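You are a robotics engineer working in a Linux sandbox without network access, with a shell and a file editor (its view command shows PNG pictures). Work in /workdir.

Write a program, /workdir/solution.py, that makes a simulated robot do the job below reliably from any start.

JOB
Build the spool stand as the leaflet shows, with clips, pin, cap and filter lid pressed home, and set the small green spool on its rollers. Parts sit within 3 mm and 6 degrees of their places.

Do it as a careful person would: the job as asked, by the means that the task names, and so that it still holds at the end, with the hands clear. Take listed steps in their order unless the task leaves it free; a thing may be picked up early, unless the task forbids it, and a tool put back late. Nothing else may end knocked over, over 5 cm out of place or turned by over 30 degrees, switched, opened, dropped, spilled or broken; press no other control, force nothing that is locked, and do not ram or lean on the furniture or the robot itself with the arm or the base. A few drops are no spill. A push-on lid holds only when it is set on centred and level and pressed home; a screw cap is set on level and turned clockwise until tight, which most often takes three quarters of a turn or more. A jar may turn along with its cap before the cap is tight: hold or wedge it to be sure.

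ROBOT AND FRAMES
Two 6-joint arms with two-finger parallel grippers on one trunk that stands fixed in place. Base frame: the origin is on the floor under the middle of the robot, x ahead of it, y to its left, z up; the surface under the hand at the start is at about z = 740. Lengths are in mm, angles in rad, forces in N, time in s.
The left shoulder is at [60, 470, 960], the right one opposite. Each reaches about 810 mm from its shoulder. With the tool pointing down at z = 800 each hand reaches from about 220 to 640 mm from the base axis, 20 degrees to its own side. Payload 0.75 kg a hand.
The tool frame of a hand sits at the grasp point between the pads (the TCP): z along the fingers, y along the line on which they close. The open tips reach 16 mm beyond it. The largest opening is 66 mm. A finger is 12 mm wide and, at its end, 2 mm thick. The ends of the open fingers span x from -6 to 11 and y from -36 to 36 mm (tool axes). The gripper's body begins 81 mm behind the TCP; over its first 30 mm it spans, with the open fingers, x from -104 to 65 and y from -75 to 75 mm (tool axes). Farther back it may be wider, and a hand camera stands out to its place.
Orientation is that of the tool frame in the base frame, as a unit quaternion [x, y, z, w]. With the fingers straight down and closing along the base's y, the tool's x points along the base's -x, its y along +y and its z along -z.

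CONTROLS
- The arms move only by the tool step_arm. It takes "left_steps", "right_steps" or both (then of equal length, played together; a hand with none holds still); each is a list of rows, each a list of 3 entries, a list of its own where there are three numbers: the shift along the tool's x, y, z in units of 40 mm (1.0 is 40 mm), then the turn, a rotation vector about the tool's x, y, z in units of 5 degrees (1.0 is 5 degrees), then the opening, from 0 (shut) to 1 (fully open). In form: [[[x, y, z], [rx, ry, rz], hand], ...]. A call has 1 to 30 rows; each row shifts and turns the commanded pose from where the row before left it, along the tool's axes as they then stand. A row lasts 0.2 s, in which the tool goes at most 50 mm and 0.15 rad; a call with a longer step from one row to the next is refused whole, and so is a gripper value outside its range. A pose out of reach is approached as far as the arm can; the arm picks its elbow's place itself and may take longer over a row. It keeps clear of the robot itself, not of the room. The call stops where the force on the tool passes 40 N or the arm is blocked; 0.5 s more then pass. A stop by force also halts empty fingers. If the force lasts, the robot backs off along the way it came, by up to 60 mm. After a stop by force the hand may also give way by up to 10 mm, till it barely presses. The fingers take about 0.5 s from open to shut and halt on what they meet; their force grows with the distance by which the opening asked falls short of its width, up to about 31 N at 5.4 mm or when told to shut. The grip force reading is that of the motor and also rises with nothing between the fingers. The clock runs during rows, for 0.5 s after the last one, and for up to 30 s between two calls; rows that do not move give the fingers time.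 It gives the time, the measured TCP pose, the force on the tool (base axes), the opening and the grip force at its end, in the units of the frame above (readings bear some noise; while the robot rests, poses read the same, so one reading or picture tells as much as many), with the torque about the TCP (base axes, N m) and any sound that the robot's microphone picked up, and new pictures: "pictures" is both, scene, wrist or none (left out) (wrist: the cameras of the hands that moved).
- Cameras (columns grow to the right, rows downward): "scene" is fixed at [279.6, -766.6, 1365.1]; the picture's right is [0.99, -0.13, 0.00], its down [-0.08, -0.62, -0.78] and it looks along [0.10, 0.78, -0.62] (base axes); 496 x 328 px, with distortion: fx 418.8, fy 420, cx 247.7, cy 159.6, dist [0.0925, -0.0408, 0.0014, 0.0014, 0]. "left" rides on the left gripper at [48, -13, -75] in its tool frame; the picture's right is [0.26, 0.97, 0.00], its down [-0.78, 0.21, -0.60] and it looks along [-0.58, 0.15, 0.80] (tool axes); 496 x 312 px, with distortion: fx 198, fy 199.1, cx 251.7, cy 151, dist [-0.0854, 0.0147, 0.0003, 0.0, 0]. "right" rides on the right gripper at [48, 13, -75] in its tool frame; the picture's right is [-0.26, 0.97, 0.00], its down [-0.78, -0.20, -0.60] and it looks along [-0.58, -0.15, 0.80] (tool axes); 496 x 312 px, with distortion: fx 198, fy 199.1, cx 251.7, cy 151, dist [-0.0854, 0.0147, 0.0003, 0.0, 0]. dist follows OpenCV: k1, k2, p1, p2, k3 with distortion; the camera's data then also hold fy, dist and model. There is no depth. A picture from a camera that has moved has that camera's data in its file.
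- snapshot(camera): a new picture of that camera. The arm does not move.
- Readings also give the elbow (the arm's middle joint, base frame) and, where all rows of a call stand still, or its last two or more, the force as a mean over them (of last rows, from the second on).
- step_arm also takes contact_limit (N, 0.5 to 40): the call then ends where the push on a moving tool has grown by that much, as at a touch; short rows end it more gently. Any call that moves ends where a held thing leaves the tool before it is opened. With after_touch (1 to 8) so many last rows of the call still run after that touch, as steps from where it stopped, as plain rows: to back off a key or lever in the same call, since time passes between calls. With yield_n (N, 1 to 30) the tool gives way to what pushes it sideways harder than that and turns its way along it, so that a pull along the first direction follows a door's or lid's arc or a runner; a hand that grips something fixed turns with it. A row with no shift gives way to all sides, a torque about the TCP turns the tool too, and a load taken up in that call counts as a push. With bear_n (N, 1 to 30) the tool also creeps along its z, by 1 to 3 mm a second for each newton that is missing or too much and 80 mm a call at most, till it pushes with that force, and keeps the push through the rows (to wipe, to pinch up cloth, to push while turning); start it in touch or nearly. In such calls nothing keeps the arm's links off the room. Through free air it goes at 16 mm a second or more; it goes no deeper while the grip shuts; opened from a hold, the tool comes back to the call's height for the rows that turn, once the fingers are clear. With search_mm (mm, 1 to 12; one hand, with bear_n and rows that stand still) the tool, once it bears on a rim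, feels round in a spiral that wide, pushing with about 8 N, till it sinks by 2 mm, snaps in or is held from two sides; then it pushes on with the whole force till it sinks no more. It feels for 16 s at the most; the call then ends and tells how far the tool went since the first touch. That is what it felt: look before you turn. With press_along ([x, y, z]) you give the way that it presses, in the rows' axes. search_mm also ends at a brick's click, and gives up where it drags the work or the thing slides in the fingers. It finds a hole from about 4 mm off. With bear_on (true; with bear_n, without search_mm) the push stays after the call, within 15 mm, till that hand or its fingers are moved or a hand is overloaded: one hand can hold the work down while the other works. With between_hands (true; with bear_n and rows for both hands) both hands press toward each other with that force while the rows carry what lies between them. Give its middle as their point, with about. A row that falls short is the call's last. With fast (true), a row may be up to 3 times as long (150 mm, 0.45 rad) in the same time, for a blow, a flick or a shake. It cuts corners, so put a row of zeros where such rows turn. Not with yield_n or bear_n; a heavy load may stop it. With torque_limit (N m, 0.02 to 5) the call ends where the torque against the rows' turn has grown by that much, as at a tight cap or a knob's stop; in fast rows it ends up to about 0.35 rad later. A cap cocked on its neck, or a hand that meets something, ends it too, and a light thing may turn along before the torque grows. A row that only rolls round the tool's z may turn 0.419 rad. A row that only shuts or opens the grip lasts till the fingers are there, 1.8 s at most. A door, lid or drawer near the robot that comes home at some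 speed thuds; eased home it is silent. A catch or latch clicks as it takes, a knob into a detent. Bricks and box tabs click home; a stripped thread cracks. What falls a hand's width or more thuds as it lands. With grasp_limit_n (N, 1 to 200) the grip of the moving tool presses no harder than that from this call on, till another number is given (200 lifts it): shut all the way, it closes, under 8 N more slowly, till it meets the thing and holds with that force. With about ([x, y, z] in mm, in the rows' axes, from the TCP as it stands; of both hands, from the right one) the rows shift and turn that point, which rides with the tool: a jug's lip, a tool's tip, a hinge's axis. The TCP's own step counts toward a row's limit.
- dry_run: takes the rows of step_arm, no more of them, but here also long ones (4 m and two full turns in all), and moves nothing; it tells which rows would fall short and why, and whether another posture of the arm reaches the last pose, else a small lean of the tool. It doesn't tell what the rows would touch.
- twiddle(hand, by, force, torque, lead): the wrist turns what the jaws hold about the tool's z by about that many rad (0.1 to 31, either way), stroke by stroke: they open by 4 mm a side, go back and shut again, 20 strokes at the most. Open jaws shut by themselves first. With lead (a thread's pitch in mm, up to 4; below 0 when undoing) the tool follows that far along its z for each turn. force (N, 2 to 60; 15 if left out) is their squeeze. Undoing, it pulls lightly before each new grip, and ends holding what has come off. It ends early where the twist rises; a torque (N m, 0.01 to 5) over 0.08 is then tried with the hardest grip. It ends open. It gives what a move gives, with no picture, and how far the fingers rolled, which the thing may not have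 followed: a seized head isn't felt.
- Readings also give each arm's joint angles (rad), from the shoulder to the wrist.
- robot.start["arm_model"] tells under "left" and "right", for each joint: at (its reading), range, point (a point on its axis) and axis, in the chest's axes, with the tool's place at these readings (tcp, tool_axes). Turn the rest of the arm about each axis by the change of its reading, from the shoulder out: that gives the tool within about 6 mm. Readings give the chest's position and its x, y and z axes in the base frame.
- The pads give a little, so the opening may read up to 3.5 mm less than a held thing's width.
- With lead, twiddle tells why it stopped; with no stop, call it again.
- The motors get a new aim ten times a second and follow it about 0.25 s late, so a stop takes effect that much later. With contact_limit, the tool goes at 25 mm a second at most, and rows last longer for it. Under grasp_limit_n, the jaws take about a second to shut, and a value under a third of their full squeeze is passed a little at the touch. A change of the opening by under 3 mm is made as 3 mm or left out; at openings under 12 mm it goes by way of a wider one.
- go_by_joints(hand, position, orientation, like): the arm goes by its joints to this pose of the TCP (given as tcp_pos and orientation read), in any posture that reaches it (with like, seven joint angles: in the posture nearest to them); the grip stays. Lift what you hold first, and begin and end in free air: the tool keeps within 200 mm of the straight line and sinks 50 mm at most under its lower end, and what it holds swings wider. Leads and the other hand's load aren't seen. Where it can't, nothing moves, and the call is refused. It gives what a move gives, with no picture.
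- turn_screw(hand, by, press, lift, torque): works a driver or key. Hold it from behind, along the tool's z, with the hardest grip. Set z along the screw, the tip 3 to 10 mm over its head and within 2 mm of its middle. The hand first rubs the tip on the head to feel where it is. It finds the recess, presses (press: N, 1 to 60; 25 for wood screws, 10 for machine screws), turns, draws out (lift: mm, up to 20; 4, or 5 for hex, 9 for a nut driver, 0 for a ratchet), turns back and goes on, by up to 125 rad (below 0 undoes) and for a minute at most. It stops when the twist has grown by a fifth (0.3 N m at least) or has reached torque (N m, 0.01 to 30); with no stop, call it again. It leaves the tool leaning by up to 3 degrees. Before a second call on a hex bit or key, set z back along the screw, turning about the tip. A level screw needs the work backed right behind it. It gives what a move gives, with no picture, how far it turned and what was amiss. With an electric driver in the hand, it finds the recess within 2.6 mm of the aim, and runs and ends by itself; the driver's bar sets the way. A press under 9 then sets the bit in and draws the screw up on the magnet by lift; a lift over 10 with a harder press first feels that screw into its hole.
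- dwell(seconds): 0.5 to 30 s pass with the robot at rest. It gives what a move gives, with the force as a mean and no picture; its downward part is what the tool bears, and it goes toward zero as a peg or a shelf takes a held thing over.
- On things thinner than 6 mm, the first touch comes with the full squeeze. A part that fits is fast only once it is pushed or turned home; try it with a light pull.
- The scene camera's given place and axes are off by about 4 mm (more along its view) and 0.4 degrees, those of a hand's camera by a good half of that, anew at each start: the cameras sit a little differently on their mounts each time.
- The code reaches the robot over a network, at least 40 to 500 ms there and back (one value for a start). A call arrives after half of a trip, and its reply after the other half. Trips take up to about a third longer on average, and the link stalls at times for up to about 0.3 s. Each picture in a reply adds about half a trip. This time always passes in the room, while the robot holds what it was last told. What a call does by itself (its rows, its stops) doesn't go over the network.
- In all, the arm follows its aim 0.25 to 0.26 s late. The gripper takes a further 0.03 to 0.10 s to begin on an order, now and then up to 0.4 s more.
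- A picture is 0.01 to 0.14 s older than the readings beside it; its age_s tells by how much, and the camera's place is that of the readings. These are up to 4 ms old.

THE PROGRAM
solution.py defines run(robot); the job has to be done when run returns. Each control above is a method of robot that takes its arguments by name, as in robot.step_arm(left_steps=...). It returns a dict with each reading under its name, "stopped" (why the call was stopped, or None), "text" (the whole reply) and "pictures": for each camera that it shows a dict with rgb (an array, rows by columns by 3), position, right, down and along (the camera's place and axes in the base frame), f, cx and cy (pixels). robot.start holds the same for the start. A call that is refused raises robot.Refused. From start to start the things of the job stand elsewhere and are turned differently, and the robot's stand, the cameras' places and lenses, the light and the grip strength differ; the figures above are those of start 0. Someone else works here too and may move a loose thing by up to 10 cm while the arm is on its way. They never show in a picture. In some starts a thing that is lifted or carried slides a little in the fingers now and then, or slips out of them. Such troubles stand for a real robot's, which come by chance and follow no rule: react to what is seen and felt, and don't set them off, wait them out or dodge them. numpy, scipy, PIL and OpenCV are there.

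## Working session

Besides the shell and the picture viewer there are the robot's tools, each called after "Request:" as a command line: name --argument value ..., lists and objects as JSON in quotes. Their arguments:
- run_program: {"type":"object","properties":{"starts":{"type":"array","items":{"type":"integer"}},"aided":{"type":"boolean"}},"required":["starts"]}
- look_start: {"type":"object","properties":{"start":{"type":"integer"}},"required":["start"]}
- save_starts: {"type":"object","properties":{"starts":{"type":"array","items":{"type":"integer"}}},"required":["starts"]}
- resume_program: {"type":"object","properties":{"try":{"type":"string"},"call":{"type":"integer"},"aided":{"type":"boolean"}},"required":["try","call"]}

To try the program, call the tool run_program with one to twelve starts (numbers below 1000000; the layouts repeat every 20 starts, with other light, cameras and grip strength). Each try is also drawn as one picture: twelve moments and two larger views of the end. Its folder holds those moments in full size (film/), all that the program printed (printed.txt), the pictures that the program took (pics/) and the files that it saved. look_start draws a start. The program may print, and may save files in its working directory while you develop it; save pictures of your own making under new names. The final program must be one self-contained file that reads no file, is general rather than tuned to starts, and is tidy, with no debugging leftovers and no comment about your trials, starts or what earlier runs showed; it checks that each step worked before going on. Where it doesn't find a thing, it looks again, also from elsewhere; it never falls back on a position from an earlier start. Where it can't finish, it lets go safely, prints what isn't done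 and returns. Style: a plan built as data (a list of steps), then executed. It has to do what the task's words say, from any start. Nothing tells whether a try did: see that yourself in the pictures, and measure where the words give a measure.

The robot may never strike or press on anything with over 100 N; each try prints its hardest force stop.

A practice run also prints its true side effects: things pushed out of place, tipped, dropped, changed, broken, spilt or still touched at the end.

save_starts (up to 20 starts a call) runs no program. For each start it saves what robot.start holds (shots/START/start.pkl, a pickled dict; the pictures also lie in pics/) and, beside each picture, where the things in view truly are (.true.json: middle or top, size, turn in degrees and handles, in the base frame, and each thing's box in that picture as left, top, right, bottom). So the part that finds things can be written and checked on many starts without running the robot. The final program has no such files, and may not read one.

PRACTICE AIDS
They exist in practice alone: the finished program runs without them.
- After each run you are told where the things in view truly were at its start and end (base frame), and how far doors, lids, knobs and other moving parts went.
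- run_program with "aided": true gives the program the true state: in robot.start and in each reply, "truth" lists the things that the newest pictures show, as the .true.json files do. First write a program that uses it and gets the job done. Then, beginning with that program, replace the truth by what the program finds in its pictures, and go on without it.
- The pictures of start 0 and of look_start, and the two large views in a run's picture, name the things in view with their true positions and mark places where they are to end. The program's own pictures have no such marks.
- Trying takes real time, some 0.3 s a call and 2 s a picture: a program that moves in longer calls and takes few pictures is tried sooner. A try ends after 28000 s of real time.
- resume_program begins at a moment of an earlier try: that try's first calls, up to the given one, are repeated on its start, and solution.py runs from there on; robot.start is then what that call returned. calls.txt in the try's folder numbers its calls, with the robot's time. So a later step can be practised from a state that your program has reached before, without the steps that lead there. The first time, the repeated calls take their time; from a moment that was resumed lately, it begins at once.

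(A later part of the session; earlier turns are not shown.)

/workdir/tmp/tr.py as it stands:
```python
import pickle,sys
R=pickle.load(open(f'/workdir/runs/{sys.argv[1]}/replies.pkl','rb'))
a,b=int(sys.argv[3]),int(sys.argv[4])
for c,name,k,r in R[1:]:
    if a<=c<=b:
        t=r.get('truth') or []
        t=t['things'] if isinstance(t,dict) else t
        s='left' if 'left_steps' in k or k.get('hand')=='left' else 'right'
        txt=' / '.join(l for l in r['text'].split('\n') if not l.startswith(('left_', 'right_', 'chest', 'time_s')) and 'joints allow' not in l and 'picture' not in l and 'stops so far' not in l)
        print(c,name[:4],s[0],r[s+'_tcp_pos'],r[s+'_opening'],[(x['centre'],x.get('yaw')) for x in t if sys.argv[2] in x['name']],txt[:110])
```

```bash
cd /workdir; grep -A32 '== spool' runs/035_start68/printed.txt | head -34 | grep -v found | cut -c1-110; echo; grep -A25 '== spool' runs/035_start70/printed.txt | grep -v found | cut -c1-110; python3 tmp/tr.py 035_start70 green 252 262 | cut -c1-120;  python3 tmp/tr.py 035_start68 green 468 482 | cut -c1-120
```

```text
463 == spool on the rollers left price 5 lean 5/5
465 hover True 0.95 [-1.0 4.2 2.4 | 0.0 -0.1 -0.3]
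466 around True 0.97 [0.7 -1.1 -1.2 | -0.2 -0.1 -0.2]
468 shut 44.5 33.7 True 0.99 [-0.1 -0.3 -0.3 | -0.1 1.0 -0.2]
470 base unseen 0.00
471 watch True -60 30 1.00
472 watch True -60 30 1.00
472 seat 0.00 0.00 [-2.9 -0.1 41.6 | -0.2 0.2 -0.6]
472 load 0.97 [0.9 -0.9 7.6 | 0.9 1.5 -0.1]
473 seat 1.00 [-0.3 1.0 9.5 | 0.7 0.8 -0.2]
475 try 2.5 [-0.7 1.3 8.2 | 0.8 0.8 -0.1] [  6.8 -12.1  -1.3] left hand out of reach, approached as far as the
478 seat 1.00 [0.6 2.5 25.0 | 1.0 0.5 -0.1]
478 load 0.98 [0.9 -0.9 7.6 | 0.9 0.7 -0.0]
479 seat 1.00 [1.0 1.5 18.1 | 0.2 -0.3 0.3]
484 try 2.5 [0.6 1.5 15.5 | 0.3 -0.3 0.2] [ 2.6 -3.3 -1.1] left hand out of reach, approached as far as the ar
488 watch True -60 30 1.00
488 seat 0.00 0.91 [-0.8 1.1 30.8 | 0.5 -0.1 -0.7]
488 load 0.94 [0.8 -0.5 7.6 | 0.5 -0.8 0.0]
490 watch True -60 29 1.00
490 seat 0.00 0.84 [2.7 -4.9 17.3 | -1.0 -0.9 -0.6]
495 try 2.5 [3.2 -4.8 16.5 | -1.1 -0.9 -0.4] [-3.3  4.9 -1.7] left hand out of reach, approached as far as the
501 watch True -60 29 1.00
501 seat 0.00 0.94 [1.5 -3.8 44.5 | -0.8 -0.4 -0.3]
501 load 0.98 [0.7 -0.5 7.6 | 0.4 -0.9 0.1]
502 seat 1.00 [-0.4 1.7 12.1 | 0.3 0.1 0.3]
507 try 2.5 [-0.6 2.3 12.9 | 0.3 0.1 0.3] [  9.6 -14.9  -3.4] left hand out of reach, approached as far as the
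511 watch True -60 30 1.00
511 seat 0.00 0.95 [0.4 1.9 47.6 | 0.4 -0.2 0.2]
511 load 1.00 [0.8 -0.5 7.7 | 0.4 -0.9 0.0]
512 seat 1.00 [-1.8 3.3 21.4 | 0.6 0.3 0.4]
517 try 2.5 [-1.9 3.8 20.8 | 0.8 0.3 0.4] [ 3.4 -5.1 -1. ] left hand out of reach, approached as far as the ar
520 seat 1.00 [-0.5 2.0 29.1 | 0.5 0.2 1.5]
520 load 0.98 [0.8 -0.5 7.8 | 0.5 -0.7 0.0]
--

243 == spool on the rollers left price 6 lean 5/5
245 hover True 0.97 [0.3 2.3 1.6 | 0.0 0.0 0.1]
246 around True 0.99 [2.5 -0.1 -0.8 | -0.2 0.0 0.4]
249 shut 44.7 30.5 True 0.99 [-0.3 0.2 0.3 | -0.2 0.2 0.2]
251 base unseen 0.00
252 watch True -75 -3 1.00
255 watch True -75 -3 1.00
255 seat 0.00 0.00 [-1.5 -1.5 38.9 | 0.1 0.2 0.3]
255 load 0.88 [0.1 -0.6 -0.4 | 0.3 -0.3 -0.3]
257 watch True -75 -3 1.00
257 seat 0.00 0.00 [-1.0 -0.8 21.4 | -0.4 -0.2 -0.4]
262 try 2.5 [-0.1 0.9 3.5 | 0.1 0.0 -0.2] [ 5.1 -9.1  0.5] left hand out of reach, approached as far as the ar
263 try 2.5 [-0.1 0.9 3.4 | 0.1 0.0 -0.2] [ 4.6 -9.4 -0.8] left hand out of reach, approached as far as the ar
269 watch True -75 -3 1.00
269 seat 0.00 0.89 [1.8 2.6 21.0 | 2.1 0.2 0.1]
269 load 0.96 [-0.2 -0.0 -0.3 | -0.4 -0.2 -0.2]
273 watch True -75 -2 1.00
273 seat 0.00 0.81 [0.2 0.6 10.2 | 0.2 -0.1 0.6]
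275 try 2.5 [-0.2 -0.2 7.5 | -0.3 -0.0 0.7] [  5.  -11.4  -2.6] left hand out of reach, approached as far as t
279 watch True -75 -2 1.00
279 seat 0.00 0.90 [0.4 1.4 37.5 | 0.2 -0.2 0.3]
279 load 0.92 [-0.3 0.2 -0.3 | -0.6 -0.2 -0.2]
281 watch True -75 -3 1.00
281 seat 0.00 0.84 [1.0 -0.1 18.2 | 0.2 -0.1 0.2]
284 try 2.5 [0.0 -0.1 4.8 | -0.2 0.1 -0.2] [  7.3 -14.3  -2.6] left hand out of reach, approached as far as th
285 try 2.5 [0.0 -0.0 4.8 | -0.2 0.1 -0.2] [  6.3 -13.1  -2.6] left hand out of reach, approached as far as th
252 step r [216.4, -66.7, 949.9] 65.8 [([329.0, -25.0, 890.0], -14.0)] right hand out of reach, approached as far as the
253 step r [215.7, -66.9, 948.1] 65.8 [([329.0, -25.0, 890.0], -14.0)] 
254 go_b r [215.7, -66.8, 948.0] 65.8 [([329.0, -25.0, 890.0], -14.0)] 
255 step r [173.2, 54.4, 931.2] 65.8 [([331.0, -24.0, 890.0], -13.0)] the left wrist leant on something, up to 6 N
256 step l [331.5, -26.1, 917.6] 44.7 [([329.0, -25.0, 873.0], -15.0)] 
257 step r [174.2, 54.1, 933.8] 65.8 [([331.0, -23.0, 862.0], -14.0)] right hand out of reach, approached as far as the 
258 step l [333.2, -24.4, 906.3] 44.7 [([331.0, -22.0, 861.0], -14.0)] left hand out of reach, approached as far as the 
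259 step l [333.6, -24.4, 900.7] 44.7 [([332.0, -23.0, 856.0], -14.0)] 
260 step l [331.6, -26.2, 903.0] 44.7 [([329.0, -24.0, 859.0], -14.0)] 
261 step l [331.9, -25.3, 901.3] 44.7 [([330.0, -24.0, 857.0], -14.0)] 
262 step l [332.5, -24.7, 899.7] 44.7 [([330.0, -23.0, 855.0], -14.0)] left hand out of reach, approached as far as the 
468 step l [514.9, 306.6, 857.9] 44.5 [([514.0, 309.0, 814.0], -80.0)] 
469 step l [512.5, 307.4, 880.8] 44.5 [([511.0, 309.0, 837.0], -80.0)] 
470 step l [377.4, 3.7, 937.7] 44.5 [([374.0, 8.0, 885.0], -35.0)] 
471 step r [203.2, 45.4, 930.8] 65.6 [([374.0, 9.0, 884.0], -35.0)] 
472 step r [205.3, 49.1, 937.6] 65.6 [([374.0, 9.0, 884.0], -35.0)] 
473 step l [379.6, 4.5, 913.1] 44.5 [([377.0, 9.0, 861.0], -35.0)] left hand out of reach, approached as far as the arm 
474 step l [379.2, 4.7, 911.9] 44.5 [([377.0, 9.0, 859.0], -34.0)] left hand out of reach, approached as far as the arm 
475 step l [379.2, 4.8, 911.8] 44.5 [([376.0, 9.0, 859.0], -34.0)] left hand out of reach, approached as far as the arm 
476 step l [380.5, 4.1, 948.8] 44.5 [([378.0, 8.0, 896.0], -34.0)] 
477 go_b l [381.4, 3.2, 933.6] 44.5 [([379.0, 7.0, 881.0], -35.0)] 
478 step l [380.5, 5.7, 928.7] 44.5 [([378.0, 10.0, 876.0], -35.0)] 
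479 step l [380.7, 5.1, 921.9] 44.5 [([378.0, 9.0, 869.0], -34.0)] left hand out of reach, approached as far as the arm 
480 step l [380.5, 4.8, 920.5] 44.5 [([378.0, 9.0, 868.0], -34.0)] left hand out of reach, approached as far as the arm 
481 step l [380.4, 4.9, 920.2] 44.5 [([378.0, 9.0, 867.0], -34.0)] 
482 step l [380.4, 4.9, 919.8] 44.5 [([378.0, 9.0, 867.0], -34.0)] left hand out of reach, approached as far as the arm 
```

```bash
cd /workdir && wc -l src/* && cat build.sh && cat src/a_head.py src/b_colour.py src/c_solid.py src/d_shapes.py
```

```text
   80 src/a_head.py
   33 src/b_colour.py
  162 src/c_solid.py
   50 src/d_shapes.py
  222 src/e_view.py
   54 src/f_arm.py
  116 src/g_belief.py
  174 src/h_hand.py
  242 src/i_sight.py
   62 src/j_ground.py
  109 src/k_plan.py
  287 src/l_shop.py
  352 src/m_fit.py
   49 src/z_main.py
 1992 total
#!/bin/bash
# build.sh [experiment.py | final]
cd /workdir
if [ "$1" = final ]; then cat src/[a-z]*.py | grep -v '# dev$' > solution.py
else cat src/[a-y]*.py dev/harness.py src/z_main.py $1 > solution.py; fi
python3 -c "import ast;ast.parse(open('solution.py').read())" && wc -l solution.py
"""Builds the spool stand with two arms, guided by the hand cameras.

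Lengths are in mm, angles in rad unless a name says degrees; poses are 4x4 matrices.
"""
from contextlib import suppress
from dataclasses import dataclass
from functools import partial

import cv2
import numpy as np
from scipy import ndimage, sparse
from scipy.sparse.csgraph import dijkstra
from scipy.spatial import ConvexHull, KDTree
from scipy.spatial.transform import Rotation

# ---------------------------------------------------------------- poses

DEG = np.pi / 180
X, Y, Z = np.eye(3)


def pose(position=(0, 0, 0), turn=(0, 0, 0)):
    """A pose from a position and a rotation vector or matrix."""
    turn = np.asarray(turn, float)
    T = np.eye(4)
    T[:3, :3] = turn if turn.ndim == 2 else cv2.Rodrigues(turn)[0]
    T[:3, 3] = position
    return T


def shift(x=0.0, y=0.0, z=0.0):
    return pose((x, y, z))


def spin(axis, angle):
    return pose(turn=np.asarray(axis, float) * angle)


def inverse(T):
    return pose(-T[:3, :3].T @ T[:3, 3], T[:3, :3].T)


def carry(T, points):
    return np.asarray(points, float) @ T[:3, :3].T + T[:3, 3]


def rotvec(T):
    return Rotation.from_matrix(T[:3, :3]).as_rotvec()


def gap(A, B):
    """Shift and turn, in the outer axes, that take pose A to pose B."""
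    return np.r_[B[:3, 3] - A[:3, 3], rotvec(B[:3, :3] @ A[:3, :3].T)]


def nudge(T, step):
    """Pose T shifted and turned about its own origin, in the outer axes."""
    return pose(T[:3, 3] + step[:3], pose(turn=step[3:])[:3, :3] @ T[:3, :3])


def heading(T):
    return np.arctan2(T[1, 0], T[0, 0])


def flat(x, y, z, yaw=0.0):
    return pose((x, y, z), Z * yaw)


def wrap(angle, period=2 * np.pi):
    return (angle + period / 2) % period - period / 2


def skew(v):
    return np.cross(np.eye(3), v)


def unit(v):
    return v / np.maximum(np.linalg.norm(v, axis=-1, keepdims=True), 1e-12)


# ---------------------------------------------------------------- colours

COLOURS = {
    "black": (0.10, 0.10, 0.10), "grey": (0.48, 0.49, 0.51), "white": (0.9, 0.9, 0.9), "steel": (0.5, 0.5, 0.5),
    "wood": (0.72, 0.62, 0.45), "orange": (0.60, 0.31, 0.15), "red": (0.66, 0.20, 0.19),
    "purple": (0.29, 0.17, 0.44), "blue": (0.21, 0.37, 0.66), "teal": (0.20, 0.53, 0.56),
    "yellow": (0.72, 0.64, 0.21), "green": (0.19, 0.46, 0.22),
}
COLOUR = {name: index for index, name in enumerate(COLOURS)}
PALETTE = np.array(list(COLOURS.values()))
DARKEST = np.array([{"wood": 0.42, "orange": 0.19, "red": 0.19}.get(name, 0.1) for name in COLOURS])
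GAMMA = 2.2


def wood_colour(rgb):
    """The table's colour in a picture, or None where too little of it shows."""
    hue, saturation, value = cv2.split(cv2.cvtColor(rgb, cv2.COLOR_RGB2HSV))
    wooden = (hue > 24) & (hue < 75) & (saturation > 0.25) & (saturation < 0.62) & (value > 0.3)
    return np.median(rgb[wooden], 0) if wooden.mean() > 0.03 else None


def name_colours(rgb):
    """The index of the nearest colour for each pixel of a balanced picture."""
    smooth = cv2.GaussianBlur(rgb, (0, 0), 0.8)
    labels = (unit(smooth) @ unit(PALETTE).T).argmax(-1)
    value = smooth.max(-1)
    plain = (labels <= COLOUR["steel"]) | (value < DARKEST[labels])
    around = cv2.medianBlur(np.uint8(np.minimum(value, 0.55) * 255), 45) / 255
    dark = value < np.maximum(0.25, 0.75 * around)
    shade = np.select([dark, value < 0.66], [COLOUR["black"], COLOUR["grey"]], COLOUR["white"])
    return np.where(plain, shade, labels).astype(np.uint8)


# ---------------------------------------------------------------- solids


@dataclass
class Solid:
    """A box or a cylinder (along its own z), possibly cut out of its shape."""
    round: bool
    at: np.ndarray
    half: np.ndarray
    colour: str = None
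    cut: bool = False
    edges: str = "all"

    @property
    def corners(self):
        return carry(self.at, (np.indices((2, 2, 2)).reshape(3, -1).T * 2 - 1) * self.half)

    def distance(self, points):
        """How far points (shape axes) lie outside; negative within."""
        local = np.abs(carry(inverse(self.at), points))
        if self.round:
            local = np.c_[np.hypot(local[:, 0], local[:, 1]), 0 * local[:, 0], local[:, 2]]
        beyond = local - self.half
        return np.linalg.norm(np.maximum(beyond, 0), axis=1) + np.minimum(beyond.max(1), 0)

    def span(self, origin, rays):
        """Where rays enter and leave, and the normals there (shape axes)."""
        R = self.at[:3, :3]
        o, d = (origin - self.at[:3, 3]) @ R, rays @ R
        d = np.where(np.abs(d) < 1e-9, 1e-9, d)
        near, far = (-np.sign(d) * self.half - o) / d, (np.sign(d) * self.half - o) / d
        if self.round:
            a, b = d[:, 0] ** 2 + d[:, 1] ** 2, d[:, :2] @ o[:2]
            root = b * b - a * (o[:2] @ o[:2] - self.half[0] ** 2)
            root = np.where(root > 0, np.sqrt(np.abs(root)), -1e6)
            near[:, :2], far[:, :2] = ((-b - root) / a)[:, None], ((-b + root) / a)[:, None]
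        ends = []
        for t, axis, sign in ((near.max(1), near.argmax(1), -1), (far.min(1), far.argmin(1), 1)):
            normal = np.eye(3)[axis] * np.sign(d) * sign
            if self.round:
                normal = np.where(axis[:, None] < 2, unit((o + d * t[:, None]) * (1, 1, 0)), normal)
            ends += [t, normal @ R.T]
        return ends

    def outline(self, eye, spacing):
        """Points and tangents (shape axes) on the edges and, seen from eye, on the limbs."""
        points, tangents = [], []
        levels = (1,) if self.edges == "top" else (1, -1)
        if self.round:
            a = strokes(2 * np.pi * self.half[0], spacing) * np.pi
            for level in levels:
                points.append(np.c_[np.cos(a), np.sin(a), np.full(len(a), level)])
                tangents.append(np.c_[-np.sin(a), np.cos(a), 0 * a])
            o = carry(inverse(self.at), eye)
            ratio = self.half[0] / max(np.hypot(o[0], o[1]), 1e-6)
            if ratio < 1 and self.edges == "all" and not self.cut:
                s = strokes(2 * self.half[2], spacing)
                for a in np.arctan2(o[1], o[0]) + np.array([1, -1]) * np.arccos(ratio):
                    points.append(np.c_[np.full(len(s), np.cos(a)), np.full(len(s), np.sin(a)), s])
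                    tangents.append(np.tile(Z, (len(s), 1)))
        else:
            for axis in range(3 if self.edges == "all" else 2):
                s = strokes(2 * self.half[axis], spacing)
                for u in (1, -1):
                    for v in levels:
                        points.append(np.insert(np.tile([u, v], (len(s), 1)).astype(float), axis, s, 1))
                        tangents.append(np.tile(np.eye(3)[axis], (len(s), 1)))
        return carry(self.at, np.vstack(points) * self.half), np.vstack(tangents) @ self.at[:3, :3].T


class Hull:
    """The convex solid that wraps some points."""
    cut, edges, colour = False, "all", None

    def __init__(self, points):
        hull = ConvexHull(points)
        self.corners, self.planes = hull.points, hull.equations
        self.ridges = [self.corners[np.delete(hull.simplices[a], k)]
                       for a, beside in enumerate(hull.neighbors) for k, b in enumerate(beside)
                       if a < b and self.planes[a, :3] @ self.planes[b, :3] < 0.99]

    def span(self, origin, rays):
        towards = rays @ self.planes[:, :3].T
        t = -(self.planes[:, :3] @ origin + self.planes[:, 3]) / np.where(np.abs(towards) < 1e-9, 1e-9, towards)
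        near, far = np.where(towards < 0, t, -1e9), np.where(towards < 0, 1e9, t)
        return near.max(1), self.planes[near.argmax(1), :3], far.min(1), self.planes[far.argmin(1), :3]

    def outline(self, eye, spacing):
        points = [a + (b - a) * (strokes(np.linalg.norm(b - a), spacing)[:, None] + 1) / 2 for a, b in self.ridges]
        return np.vstack(points), np.repeat([unit(b - a) for a, b in self.ridges], list(map(len, points)), 0)


def strokes(length, spacing):
    """Evenly spaced places between -1 and 1 along a line of this length."""
    count = max(2, int(length / spacing))
    return (np.arange(count) + 0.5) / count * 2 - 1


def box(x, y, z, **more):
    """A box from its extents along the three axes."""
    extent = np.array([x, y, z], float)
    return Solid(False, pose(extent.mean(1)), np.diff(extent)[:, 0] / 2, **more)


def post(diameter, z, x=0.0, y=0.0, **more):
    """An upright cylinder."""
    return Solid(True, shift(x, y, np.mean(z)), np.array([diameter, diameter, z[1] - z[0]]) / 2, **more)


def shaft(diameter, y, **more):
    """A cylinder along y."""
    at = shift(y=np.mean(y)) @ spin(X, -np.pi / 2)
    return Solid(True, at, np.array([diameter, diameter, y[1] - y[0]]) / 2, **more)


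def both(half):
    return -half, half


@dataclass
class Shape:
    colour: str
    solids: list

    def __post_init__(self):
        self.corners = np.vstack([solid.corners for solid in self.solids])
        self.low, self.high = self.corners.min(0), self.corners.max(0)
        self.middle, self.radius = (self.low + self.high) / 2, np.linalg.norm(self.high - self.low) / 2
        for solid in self.solids:
            solid.colour = solid.colour or self.colour

    def hit(self, origin, rays):
        """Distance, normal and colour index where each ray first meets the shape."""
        depth, normal, colour = np.full(len(rays), np.inf), np.zeros_like(rays), np.zeros(len(rays), int)
        cuts = [s.span(origin, rays) for s in self.solids if s.cut]
        for solid in self.solids:
            if solid.cut:
                continue
            t, n, leave, _ = solid.span(origin, rays)
            for start, _, end, wall in cuts:
                within = (start <= t + 1e-3) & (t < end)
                t, n = np.where(within, end, t), np.where(within[:, None], -wall, n)
            first = (t < leave - 1e-3) & (t > 0) & (t < depth)
            depth[first], normal[first], colour[first] = t[first], n[first], COLOUR[solid.colour]
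        return depth, normal, colour


def cast(placed, rays):
    """First hit of camera rays on (shape, pose in the camera's frame) pairs."""
    depth, normal = np.full(len(rays), np.inf), np.zeros_like(rays)
    owner, colour = np.full(len(rays), -1), np.full(len(rays), COLOUR["grey"])
    for index, (shape, T) in enumerate(placed):
        centre = carry(T, shape.middle)
        close = np.flatnonzero(centre @ centre - (rays @ centre) ** 2 < shape.radius ** 2)
        if len(close):
            t, n, c = shape.hit(inverse(T)[:3, 3], rays[close] @ T[:3, :3])
            first = t < depth[close]
            at = close[first]
            depth[at], normal[at], owner[at], colour[at] = t[first], n[first] @ T[:3, :3].T, index, c[first]
    return depth, normal, owner, colour


# ---------------------------------------------------------------- the parts

TABLE_Z, TRAY_Z, DECK_Z = 740.0, 744.0, 760.0
CRADLE_X, SLOT_Y, POT_X, PIN_X, NOTCH_X = -47.5, 34.0, 51.5, 100.5, 38.0
FINGER_TIP = np.array([[10.4, -0.1, 15.3], [0.4, -0.1, 15.3], [10.4, 1.7, 15.3], [0.4, 1.7, 15.3]])
FINGER_WAIST = np.array([[23.5, 5.7, -44], [-21.1, 5.9, -44], [21.8, 28.6, -44], [-10, 20, -44]])
FINGER_ROOT = np.array([[x, y, z] for x, z in ((24, -43), (29, -47), (28.5, -52), (17.5, -72), (-3, -72), (-21, -55), (-20, -43))
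                        for y in (8 + x / 7.5, 27.2)])


def rounded_plate(x, y, z, corner, **more):
    posts = [post(2 * corner, z, u * (x - corner), v * (y - corner), **more) for u in (1, -1) for v in (1, -1)]
    return [box(both(x), both(y - corner), z, **more), box(both(x - corner), both(y), z, **more)] + posts


def make_shapes():
    """Wheels have their origin on their axis, the base on its top face, the others in the middle of their foot."""
    hole = dict(cut=True, edges="top")
    neck = (FINGER_TIP + FINGER_WAIST) / 2
    fingers = {(name, side): Shape("black", [Hull(np.vstack(ends) * (1, side, 1))])
               for name, ends in (("tip", (FINGER_TIP, neck)), ("blade", (neck, FINGER_WAIST))) for side in (1, -1)}
    return {
        **fingers,
        "base": Shape("white", rounded_plate(122.5, 50, (-20, 0), 10.5, edges="top") + [
            box((CRADLE_X - 50, CRADLE_X + 50), (y - 4.2, y + 4.2), (-14, 0), **hole) for y in both(SLOT_Y)] + [
            post(31, (-14, 0), POT_X, **hole), post(8.6, (-14, 0), PIN_X, **hole)]),
        "cheek": Shape("orange", [box(both(49.5), both(3.8), (0, 52))] + [
            box((x - 4.4, x + 4.4), both(3.8), (30.7, 52), cut=True) for x in both(NOTCH_X)]),
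        "roller": Shape("purple", [shaft(22, both(25.5)), shaft(28, (25.5, 28.5)), shaft(28, (-28.5, -25.5)),
                                   shaft(8, both(40), colour="steel", edges="none")]),
        "clip": Shape("blue", [box(both(8.8), both(7), (10, 24)), box(both(4.2), both(3.6), (0, 10), edges="none")]),
        "pot": Shape("teal", [post(30, (0, 34)), post(24, (3, 34), **hole)]),
        "wad": Shape("yellow", [post(22, (0, 30))]),
        "lid": Shape("teal", [post(36, (0, 16))]),
        "pin": Shape("steel", [post(8, (0.5, 39.2)), post(7.4, (39.2, 40), colour="black", edges="top")]),
        "holder": Shape("steel", [box(both(7), both(7), (0, 12), colour="grey"), post(8, (0, 39.2)),
                                  box(both(4.9), both(4.9), (11, 12.05), colour="black", edges="top")]),
        "pulley": Shape("red", [post(32, (0, 3.6)), post(26, (3.6, 10.4)), post(32, (10.4, 14)),
                                post(9, (0, 14), **hole)]),
        "cap": Shape("yellow", [post(16, (0, 15))]),
        "spool": Shape("green", [shaft(140, (19.5, 22.5), colour="black"), shaft(140, (-22.5, -19.5), colour="black"),
                                 shaft(128, both(19.5), edges="none")]),
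    }


SHAPES = make_shapes()
REST_HEIGHT = {"base": DECK_Z, "roller": TRAY_Z + 14, "spool": TRAY_Z + 70}
SYMMETRY = {"base": 360, "cheek": 180, "roller": 180, "clip": 180, "spool": 180, "holder": 90}
```

```bash
cd /workdir && cat src/e_view.py src/f_arm.py src/g_belief.py
```

```text
# ---------------------------------------------------------------- pictures


class View:
    """One hand camera's picture, balanced so that the table has its known colour."""

    def __init__(self, picture, cast_colour=None):
        rgb = np.ascontiguousarray(picture["rgb"][..., :3], np.float32) / 255
        wood = wood_colour(rgb)
        self.cast_colour = next(c for c in (cast_colour, wood, COLOURS["wood"]) if c is not None)
        rgb = rgb * np.float32(np.divide(COLOURS["wood"], self.cast_colour))
        if wood is not None:
            rgb *= np.sum(self.cast_colour) / wood.sum()
        self.labels, self.light = name_colours(rgb), rgb ** GAMMA
        self.size = np.array(rgb.shape[1::-1])
        self.focal = np.array([picture["f"], picture.get("fy", picture["f"])], float)
        self.centre = np.array([picture["cx"], picture["cy"]], float)
        self.dist = np.array(picture.get("dist", np.zeros(5)), float)
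        axes = np.c_[picture["right"], picture["down"], picture["along"]]
        self.reported = pose(picture["position"], Rotation.from_matrix(axes).as_matrix())
        self.hidden = np.zeros(rgb.shape[:2], np.uint8)

    def bend(self, xy):
        k1, k2, p1, p2, k3 = self.dist
        x, y = xy[..., 0], xy[..., 1]
        r = x * x + y * y
        radial = 1 + r * (k1 + r * (k2 + r * k3))
        return np.stack([x * radial + 2 * p1 * x * y + p2 * (r + 2 * x * x),
                         y * radial + 2 * p2 * x * y + p1 * (r + 2 * y * y)], -1)

    def project(self, points):
        """Pixels of points given in the camera's frame."""
        xy = np.clip(points[..., :2] / np.maximum(points[..., 2:], 1e-3), -3, 3)
        return self.bend(xy) * self.focal + self.centre

    def rays(self, pixels):
        """Unit rays through pixels, in the camera's frame."""
        goal = (np.asarray(pixels, float) - self.centre) / self.focal
        xy = goal.copy()
        for _ in range(8):
            xy += goal - self.bend(xy)
        return unit(np.concatenate([xy, np.ones_like(xy[..., :1])], -1))

    def hide(self, triangles, margin):
        """Marks the pixels that these triangles (camera's frame) cover."""
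        sides = np.roll(triangles, -1, 1) - triangles
        outlines = triangles[:, :, None] + sides[:, :, None] * np.linspace(0, 1, 6, False)[:, None]
        for outline in np.rint(self.project(outlines.reshape(len(triangles), -1, 3))).astype(np.int32):
            cv2.fillPoly(self.hidden, [outline], 1)
            cv2.polylines(self.hidden, [outline], True, 1, 2 * margin + 1)

    def shows(self, pixels, margin=2):
        """Which pixels lie in the picture and are not hidden."""
        inside = ((pixels >= margin) & (pixels <= self.size - 1 - margin)).all(-1)
        return inside & (self.read(self.hidden, pixels) == 0)

    def read(self, image, pixels):
        at = np.clip(np.rint(pixels).astype(int), 0, self.size - 1)
        return image[at[..., 1], at[..., 0]]

    def sample(self, pixels):
        grid = np.asarray(pixels, np.float32).reshape(len(pixels), -1, 2)
        found = cv2.remap(self.light, grid, None, cv2.INTER_CUBIC, borderMode=cv2.BORDER_REPLICATE)
        return found.reshape(pixels.shape[:-1] + (3,))


@dataclass
class Edges:
    """Model points that should lie on edges in a picture, and how those edges should look."""
    points: np.ndarray
    normals: np.ndarray
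    outward: np.ndarray
    filters: np.ndarray = None
    signed: np.ndarray = None
    found: np.ndarray = None
    strength: np.ndarray = None

    def search(self, view, T, reach):
        """Looks up to reach pixels to either side of each model point for its edge in the picture."""
        pixels = view.project(carry(T, self.points))
        steps = np.arange(-reach - 1.5, reach + 1.6, 0.5)
        lines = pixels[:, None] + steps[:, None] * self.normals[:, None]
        aside = self.normals[:, None, ::-1] * (1, -1)
        colours = sum(view.sample(lines + k * aside) for k in (-1, 0, 1)) / 3
        profile = (colours * self.filters[:, None]).sum(-1)
        slope = (profile[:, 4:] - profile[:, :-4]) + (profile[:, 3:-1] - profile[:, 1:-3])
        slope = np.where(self.signed[:, None], slope, np.abs(slope)) * view.shows(lines[:, 2:-2])
        steps, middle = steps[3:-3], slope[:, 1:-1]
        grain = 0.004 + 0.05 * np.linalg.norm(colours[:, 3:-3], axis=-1)
        clear = np.clip(middle / grain - 1, 0, None) * (middle >= slope[:, :-2]) * (middle > slope[:, 2:])
        best = (np.sqrt(clear) * np.exp(-0.5 * (steps / (0.9 * reach)) ** 2)).argmax(1)
        rows = np.arange(len(best))
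        low, top, high = slope[rows, best], slope[rows, best + 1], slope[rows, best + 2]
        offset = steps[best] + 0.25 * (high - low) / np.maximum(2 * top - low - high, 1e-6)
        self.strength = np.minimum(clear[rows, best] / 2.5, 1)
        self.found = pixels + np.clip(offset, -reach - 1, reach + 1)[:, None] * self.normals

    def misses(self, view, T):
        """How far each found edge lies from its model point (pixels), and the slope of that by a twist of T."""
        seen = carry(T, self.points)
        pixels = view.project(seen)
        slopes = np.stack([((view.project(seen + 0.01 * a) - pixels) * self.normals).sum(1) * 100
                           for a in (X, Y, Z)], 1)
        return ((self.found - pixels) * self.normals).sum(1), np.c_[slopes, np.cross(seen, slopes)]

    def agreement(self, view, T):
        """The share of the model's edges that the picture bears out."""
        return np.mean((np.abs(self.misses(view, T)[0]) < 1.0) & (self.strength > 0.1))


def visible_edges(view, placed, index, spacing=2.5):
    """The edges of placed[index] that the camera sees, given everything else that is placed."""
    shape, T = placed[index]
    step = max(0.7, spacing * np.linalg.norm(carry(T, shape.middle)) / view.focal[0])
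    outlines = [solid.outline(inverse(T)[:3, 3], step) for solid in shape.solids if solid.edges != "none"]
    points, tangents = (np.vstack(part) for part in zip(*outlines))
    seen = carry(T, points)
    pixels = view.project(seen)
    way = view.project(seen + 0.1 * tangents @ T[:3, :3].T) - pixels
    normals = unit(way[:, ::-1] * (1, -1))
    keep = (seen[:, 2] > 10) & (np.linalg.norm(way, axis=1) * seen[:, 2] > 0.03 * view.focal[0])
    keep &= view.shows(pixels + 2 * normals) & view.shows(pixels - 2 * normals)
    points, pixels, normals, reach = points[keep], pixels[keep], normals[keep], np.linalg.norm(seen[keep], axis=1)
    probes = pixels + np.array([-0.1, 0.1, -1.6, 1.6])[:, None, None] * normals
    depth, facing, owner, colour = (found.reshape((4, len(points)) + found.shape[1:])
                                    for found in cast(placed, view.rays(probes.reshape(-1, 2))))
    slack = 1.0 + 0.012 * reach
    own = (owner[:2] == index) & (np.abs(depth[:2] - reach) < slack)
    keep = own.any(0) & (depth[:2].min(0) > reach - slack) & (colour[:2] == colour[2:]).all(0)
    backdrop = view.read(view.labels, pixels + np.array([-5, 5])[:, None, None] * normals) == COLOUR["wood"]
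    colour = np.where((owner[:2] < 0) & (backdrop | (shape.colour == "white")), COLOUR["wood"], colour[:2])
    before, after = PALETTE[colour] ** GAMMA
    contrast, brighter = unit(after) - unit(before), (after - before).sum(1)
    tinted = np.linalg.norm(contrast, axis=1) > 0.2
    crease = (facing[0] * facing[1]).sum(1) < 0.6
    keep &= (colour[0] != colour[1]) | ((crease | ~own.all(0)) & (colour[0] != COLOUR["black"]))
    keep &= tinted | (((facing[:2] * facing[2:]).sum(-1) > 0.5) | (owner[:2] != index)).all(0)
    on_black = (colour == COLOUR["black"]).any(0)
    tinted &= ~on_black
    if shape.colour == "steel":
        keep &= ~((colour == COLOUR["black"]) & (owner[:2] != index)).any(0)
    sign = np.where(on_black | (np.abs(brighter) > 1.0), np.sign(brighter), 0)
    if shape.colour == "white":
        own &= facing[:2] @ T[:3, 2] > 0.9
        keep &= own.any(0) & ((owner == index) | (owner < 0)).all(0)
        sign = np.where(own[1], 1, -1)
    filters = np.where(tinted[:, None], unit(contrast), unit(before + after) * np.where(sign < 0, -1, 1)[:, None])
    if shape.colour == "steel":
        on_white = (colour == COLOUR["white"]).any(0)
        filters[on_white], sign[on_white] = 0.5 * filters[on_white], 0
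    outward = own[0].astype(float) - own[1]
    return Edges(*(part[keep] for part in (points, normals, outward, filters, tinted | (sign != 0))))


@dataclass
class Patch:
    """How well a shape covers its likeness in a picture once shifted, and how far its edges may then still be off."""
    overlap: float = 0.0
    area: float = 0.0
    share: float = 0.0
    pixel: np.ndarray = None
    point: np.ndarray = None
    reach: float = 4.0

    def __bool__(self):
        return self.pixel is not None


def match_outline(view, placed, index, radius):
    """Slides the edges of placed[index] by up to radius pixels onto edges in the picture."""
    edges = visible_edges(view, placed, index, 1.5)
    if len(edges.points) < 12:
        return Patch()
    pixels, steps = view.project(carry(placed[index][1], edges.points)), np.arange(-int(radius), int(radius) + 1)
    shifts = np.stack(np.meshgrid(steps, steps), -1).reshape(-1, 2)
    before, after = (view.sample(pixels + shifts[:, None] + k * edges.normals) for k in both(0.7))
    slope = ((after - before) * edges.filters).sum(-1) / (0.004 + 0.025 * np.linalg.norm(before + after, axis=-1))
    worth = (np.tanh(np.where(edges.signed, slope, np.abs(slope)) / 4) * view.shows(pixels + shifts[:, None])).mean(1)
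    best = (worth - 0.08 * (shifts ** 2).sum(1) / radius ** 2).argmax()
    middle = edges.points.mean(0)
    return Patch(worth[best], np.prod(np.ptp(pixels, axis=0)), 1.0,
                 view.project(carry(placed[index][1], middle)) + shifts[best], middle, 2.5)


def match_patch(view, placed, index, radius):
    """Slides the silhouette of placed[index] by up to radius pixels onto the pixels of its colour."""
    shape, T = placed[index]
    if shape.colour == "steel":
        return match_outline(view, placed, index, min(radius, 24))
    corners = view.project(carry(T, shape.corners))
    rim = 3 + 0.05 * min(np.ptp(corners, axis=0).max(), 150)
    low, high = np.maximum(corners.min(0) - rim, -20), np.minimum(corners.max(0) + rim, view.size + 20)
    if (high - low < 4).any() or carry(T, shape.middle)[2] < 20:
        return Patch()
    stride = max(1, int(np.sqrt(np.prod(high - low) / 1500)))
    pad, low = int(radius / stride) + 1, np.rint(low)
    columns, rows = ((high - low) / stride).astype(int) + 1
    wide = low + stride * np.stack(np.meshgrid(np.arange(-pad, columns + pad), np.arange(-pad, rows + pad)), -1)
    pixels = wide[pad:-pad, pad:-pad].reshape(-1, 2)
    rays = view.rays(pixels)
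    depth, facing, owner, colour = cast(placed, rays)
    alike = colour == COLOUR[shape.colour]
    own = alike & (owner == index)
    if shape.colour == "white":
        own &= np.abs(carry(inverse(T), rays * np.where(own, depth, 0)[:, None])[:, 2]) < 0.5
    if own.sum() < 6:
        return Patch()
    inner = np.float32(own).reshape(rows, columns)
    ring = cv2.dilate(inner, np.ones((2 * int(rim / stride) + 3,) * 2)) * ~alike.reshape(rows, columns)
    shown, right = view.shows(wide, 0), view.read(view.labels, wide) == COLOUR[shape.colour]
    hits, lacks, strays = (cv2.matchTemplate(np.float32(image), np.float32(mask), cv2.TM_CCORR) for image, mask in (
        (shown & right, inner), (shown & ~right, inner), (shown & right, ring)))
    shifts = stride * np.stack(np.meshgrid(*[np.arange(-pad, pad + 1)] * 2), -1)
    worth = hits - lacks - strays - 0.1 * np.sqrt(own.sum()) * np.linalg.norm(shifts, axis=-1) / stride
    best = np.unravel_index(worth.argmax(), worth.shape)
    middle = np.flatnonzero(own)[np.linalg.norm(pixels[own] - pixels[own].mean(0), axis=1).argmin()]
    seen = hits[best] + lacks[best]
    return Patch(hits[best] / max(seen + strays[best], 1), seen * stride ** 2, seen / own.sum(),
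                 pixels[middle] + shifts[best], carry(inverse(T), rays[middle] * depth[middle]),
                 4 + 0.16 * stride * np.sqrt(abs(seen)))


# ---------------------------------------------------------------- arm kinematics

UPPER_ARM, ELBOW_BEND, FOREARM, HAND_LENGTH = 305.93, 0.1958, 300.0, 199.8
JOINT_RANGES = np.array([[-3.05, 3.05], [-1.81, 1.22], [0.04, 3.1], [-3.05, 3.05], [0.25, 2.19], [-3.05, 3.05]])
JOINT_SPARE = np.array([0.05, 0.04, 0.5, 0.1, 0.08, 0.15])


def shoulder(side):
    return np.array([60.0, 470.0 if side == "left" else -470.0, 960.0])


def links(side, q):
    """The frames that the six joints turn, and the tool's pose."""
    T, frames = pose(shoulder(side)), []
    for axis, angle, length in zip((Z, Y, Y, Z, Y, Z), q + (0, ELBOW_BEND, -ELBOW_BEND, 0, 0, 0),
                                   (0, UPPER_ARM, FOREARM, 0, 0, HAND_LENGTH)):
        T = T @ spin(axis, angle)
        frames.append((T[:3, 3], T[:3, :3] @ axis))
        T = T @ shift(z=length)
    return frames, T


def tool_pose(side, q):
    return links(side, q)[1]


def joint_twists(side, q):
    """Shift of the origin and turn, in the base frame, for each joint's turn (one per column)."""
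    return np.array([np.r_[np.cross(point, axis), axis] for point, axis in links(side, q)[0]]).T


def joints_for(side, T):
    """Joint angles for a tool pose, with the elbow up; too far a pose gives a straight arm."""
    wrist = T[:3, 3] - T[:3, 2] * HAND_LENGTH - shoulder(side)
    far = min(np.linalg.norm(wrist), UPPER_ARM + FOREARM - 0.01)
    swing, dip = np.arctan2(wrist[1], wrist[0]), np.arctan2(np.hypot(*wrist[:2]), wrist[2])
    upper, fore = (np.arccos(np.clip((a * a + far * far - b * b) / (2 * a * far), -1, 1))
                   for a, b in ((UPPER_ARM, FOREARM), (FOREARM, UPPER_ARM)))
    M = (spin(Z, swing) @ spin(Y, dip + fore))[:3, :3].T @ T[:3, :3]
    return np.array([swing, dip - upper - ELBOW_BEND, upper + fore + ELBOW_BEND, np.arctan2(M[1, 2], M[0, 2]),
                     np.arccos(np.clip(M[2, 2], -1, 1)), np.arctan2(M[2, 1], -M[2, 0])])


def within_reach(side, T, spare=JOINT_SPARE):
    """Whether the arm takes this pose with something to spare at each joint."""
    q = joints_for(side, T)
    return bool(((q > JOINT_RANGES[:, 0] + spare) & (q < JOINT_RANGES[:, 1] - spare)).all())


def downward(yaw, lean=0.0):
    """The tool pointing down with its camera looking along yaw, its tips leaning that way."""
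    return spin(Z, yaw) @ spin(Y, np.pi - lean)


# ---------------------------------------------------------------- estimates


def spread(shift_mm, turn_degrees):
    """Standard deviations of a pose."""
    return np.r_[np.broadcast_to(shift_mm, 3), np.broadcast_to(turn_degrees, 3) * DEG]


class Belief:
    """One joint Gaussian over the errors of all estimates, six numbers each."""

    def __init__(self):
        self.members, self.cov = [], np.zeros((0, 0))

    def slot(self, member):
        start = 6 * self.members.index(member)
        return slice(start, start + 6)

    def reset(self, member, sigma):
        """Forgets what was known of a member, or takes it in."""
        if member not in self.members:
            self.members.append(member)
            self.cov = np.pad(self.cov, (0, 6))
        self.fade(member, 0.0)
        self.doubt(member, sigma)

    def fade(self, member, kept):
        self.cov[self.slot(member)] *= kept
        self.cov[:, self.slot(member)] *= kept

    def doubt(self, member, sigma):
        """Adds uncertainty, given as standard deviations or as rows of independent shifts and turns."""
        rows = np.diag(sigma) if np.ndim(sigma) == 1 else sigma
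        self.cov[self.slot(member), self.slot(member)] += rows.T @ rows

    def drop(self, member):
        kept = np.delete(np.arange(len(self.cov)), self.slot(member))
        self.cov = self.cov[np.ix_(kept, kept)]
        self.members.remove(member)

    def hand_over(self, body, carrier):
        """From now on the body moves with another carrier."""
        twists, T = self.twists(body), body.pose
        body.carrier, body.value = carrier, T if carrier is None else inverse(carrier.pose) @ T
        change = np.eye(len(self.cov))
        change[self.slot(body)] = np.linalg.solve(body.twists()[0][1], twists - self.twists(carrier))
        self.cov = change @ self.cov @ change.T

    def correct(self, step):
        for member, part in zip(self.members, step.reshape(-1, 6)):
            member.correct(part)

    def save(self):
        return list(self.members), self.cov.copy(), [member.value for member in self.members]

    def restore(self, saved):
        self.members, self.cov = list(saved[0]), saved[1].copy()
        for member, value in zip(self.members, saved[2]):
            member.value = value

    def twists(self, thing):
        """The twist of a body or hand in the base frame by each of the estimated numbers."""
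        twists = np.zeros((6, len(self.cov)))
        while thing is not None:
            for member, part in thing.twists():
                if member in self.members:
                    twists[:, self.slot(member)] += part
            thing = thing.carrier
        return twists

    def slopes(self, camera, body):
        """The twist of a body in a camera's frame by each of the estimated numbers."""
        return adjoint(inverse(camera.pose)) @ (self.twists(body) - self.twists(camera))


def adjoint(T):
    """Takes twists (shift of the origin, turn) out of the frame that T places."""
    return np.block([[T[:3, :3], skew(T[:3, 3]) @ T[:3, :3]], [np.zeros((3, 3)), T[:3, :3]]])


@dataclass(eq=False)
class Angles:
    """What has to be added to an arm's joint readings."""
    value: np.ndarray

    def correct(self, step):
        self.value = self.value + step


@dataclass(eq=False)
class Body:
    """A thing with its pose in the frame of what carries it: a hand, another body, or None for the room."""
    kind: object
    value: np.ndarray
    carrier: object = None
    sightings: int = 0

    @property
    def pose(self):
        return self.value if self.carrier is None else self.carrier.pose @ self.value

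    @property
    def position(self):
        return self.pose[:3, 3]

    @property
    def shape(self):
        return SHAPES[self.kind]

    def correct(self, step):
        self.value = nudge(self.value, step)

    def twists(self):
        return [(self, adjoint(self.pose @ pose(turn=self.value[:3, :3].T)))]
```

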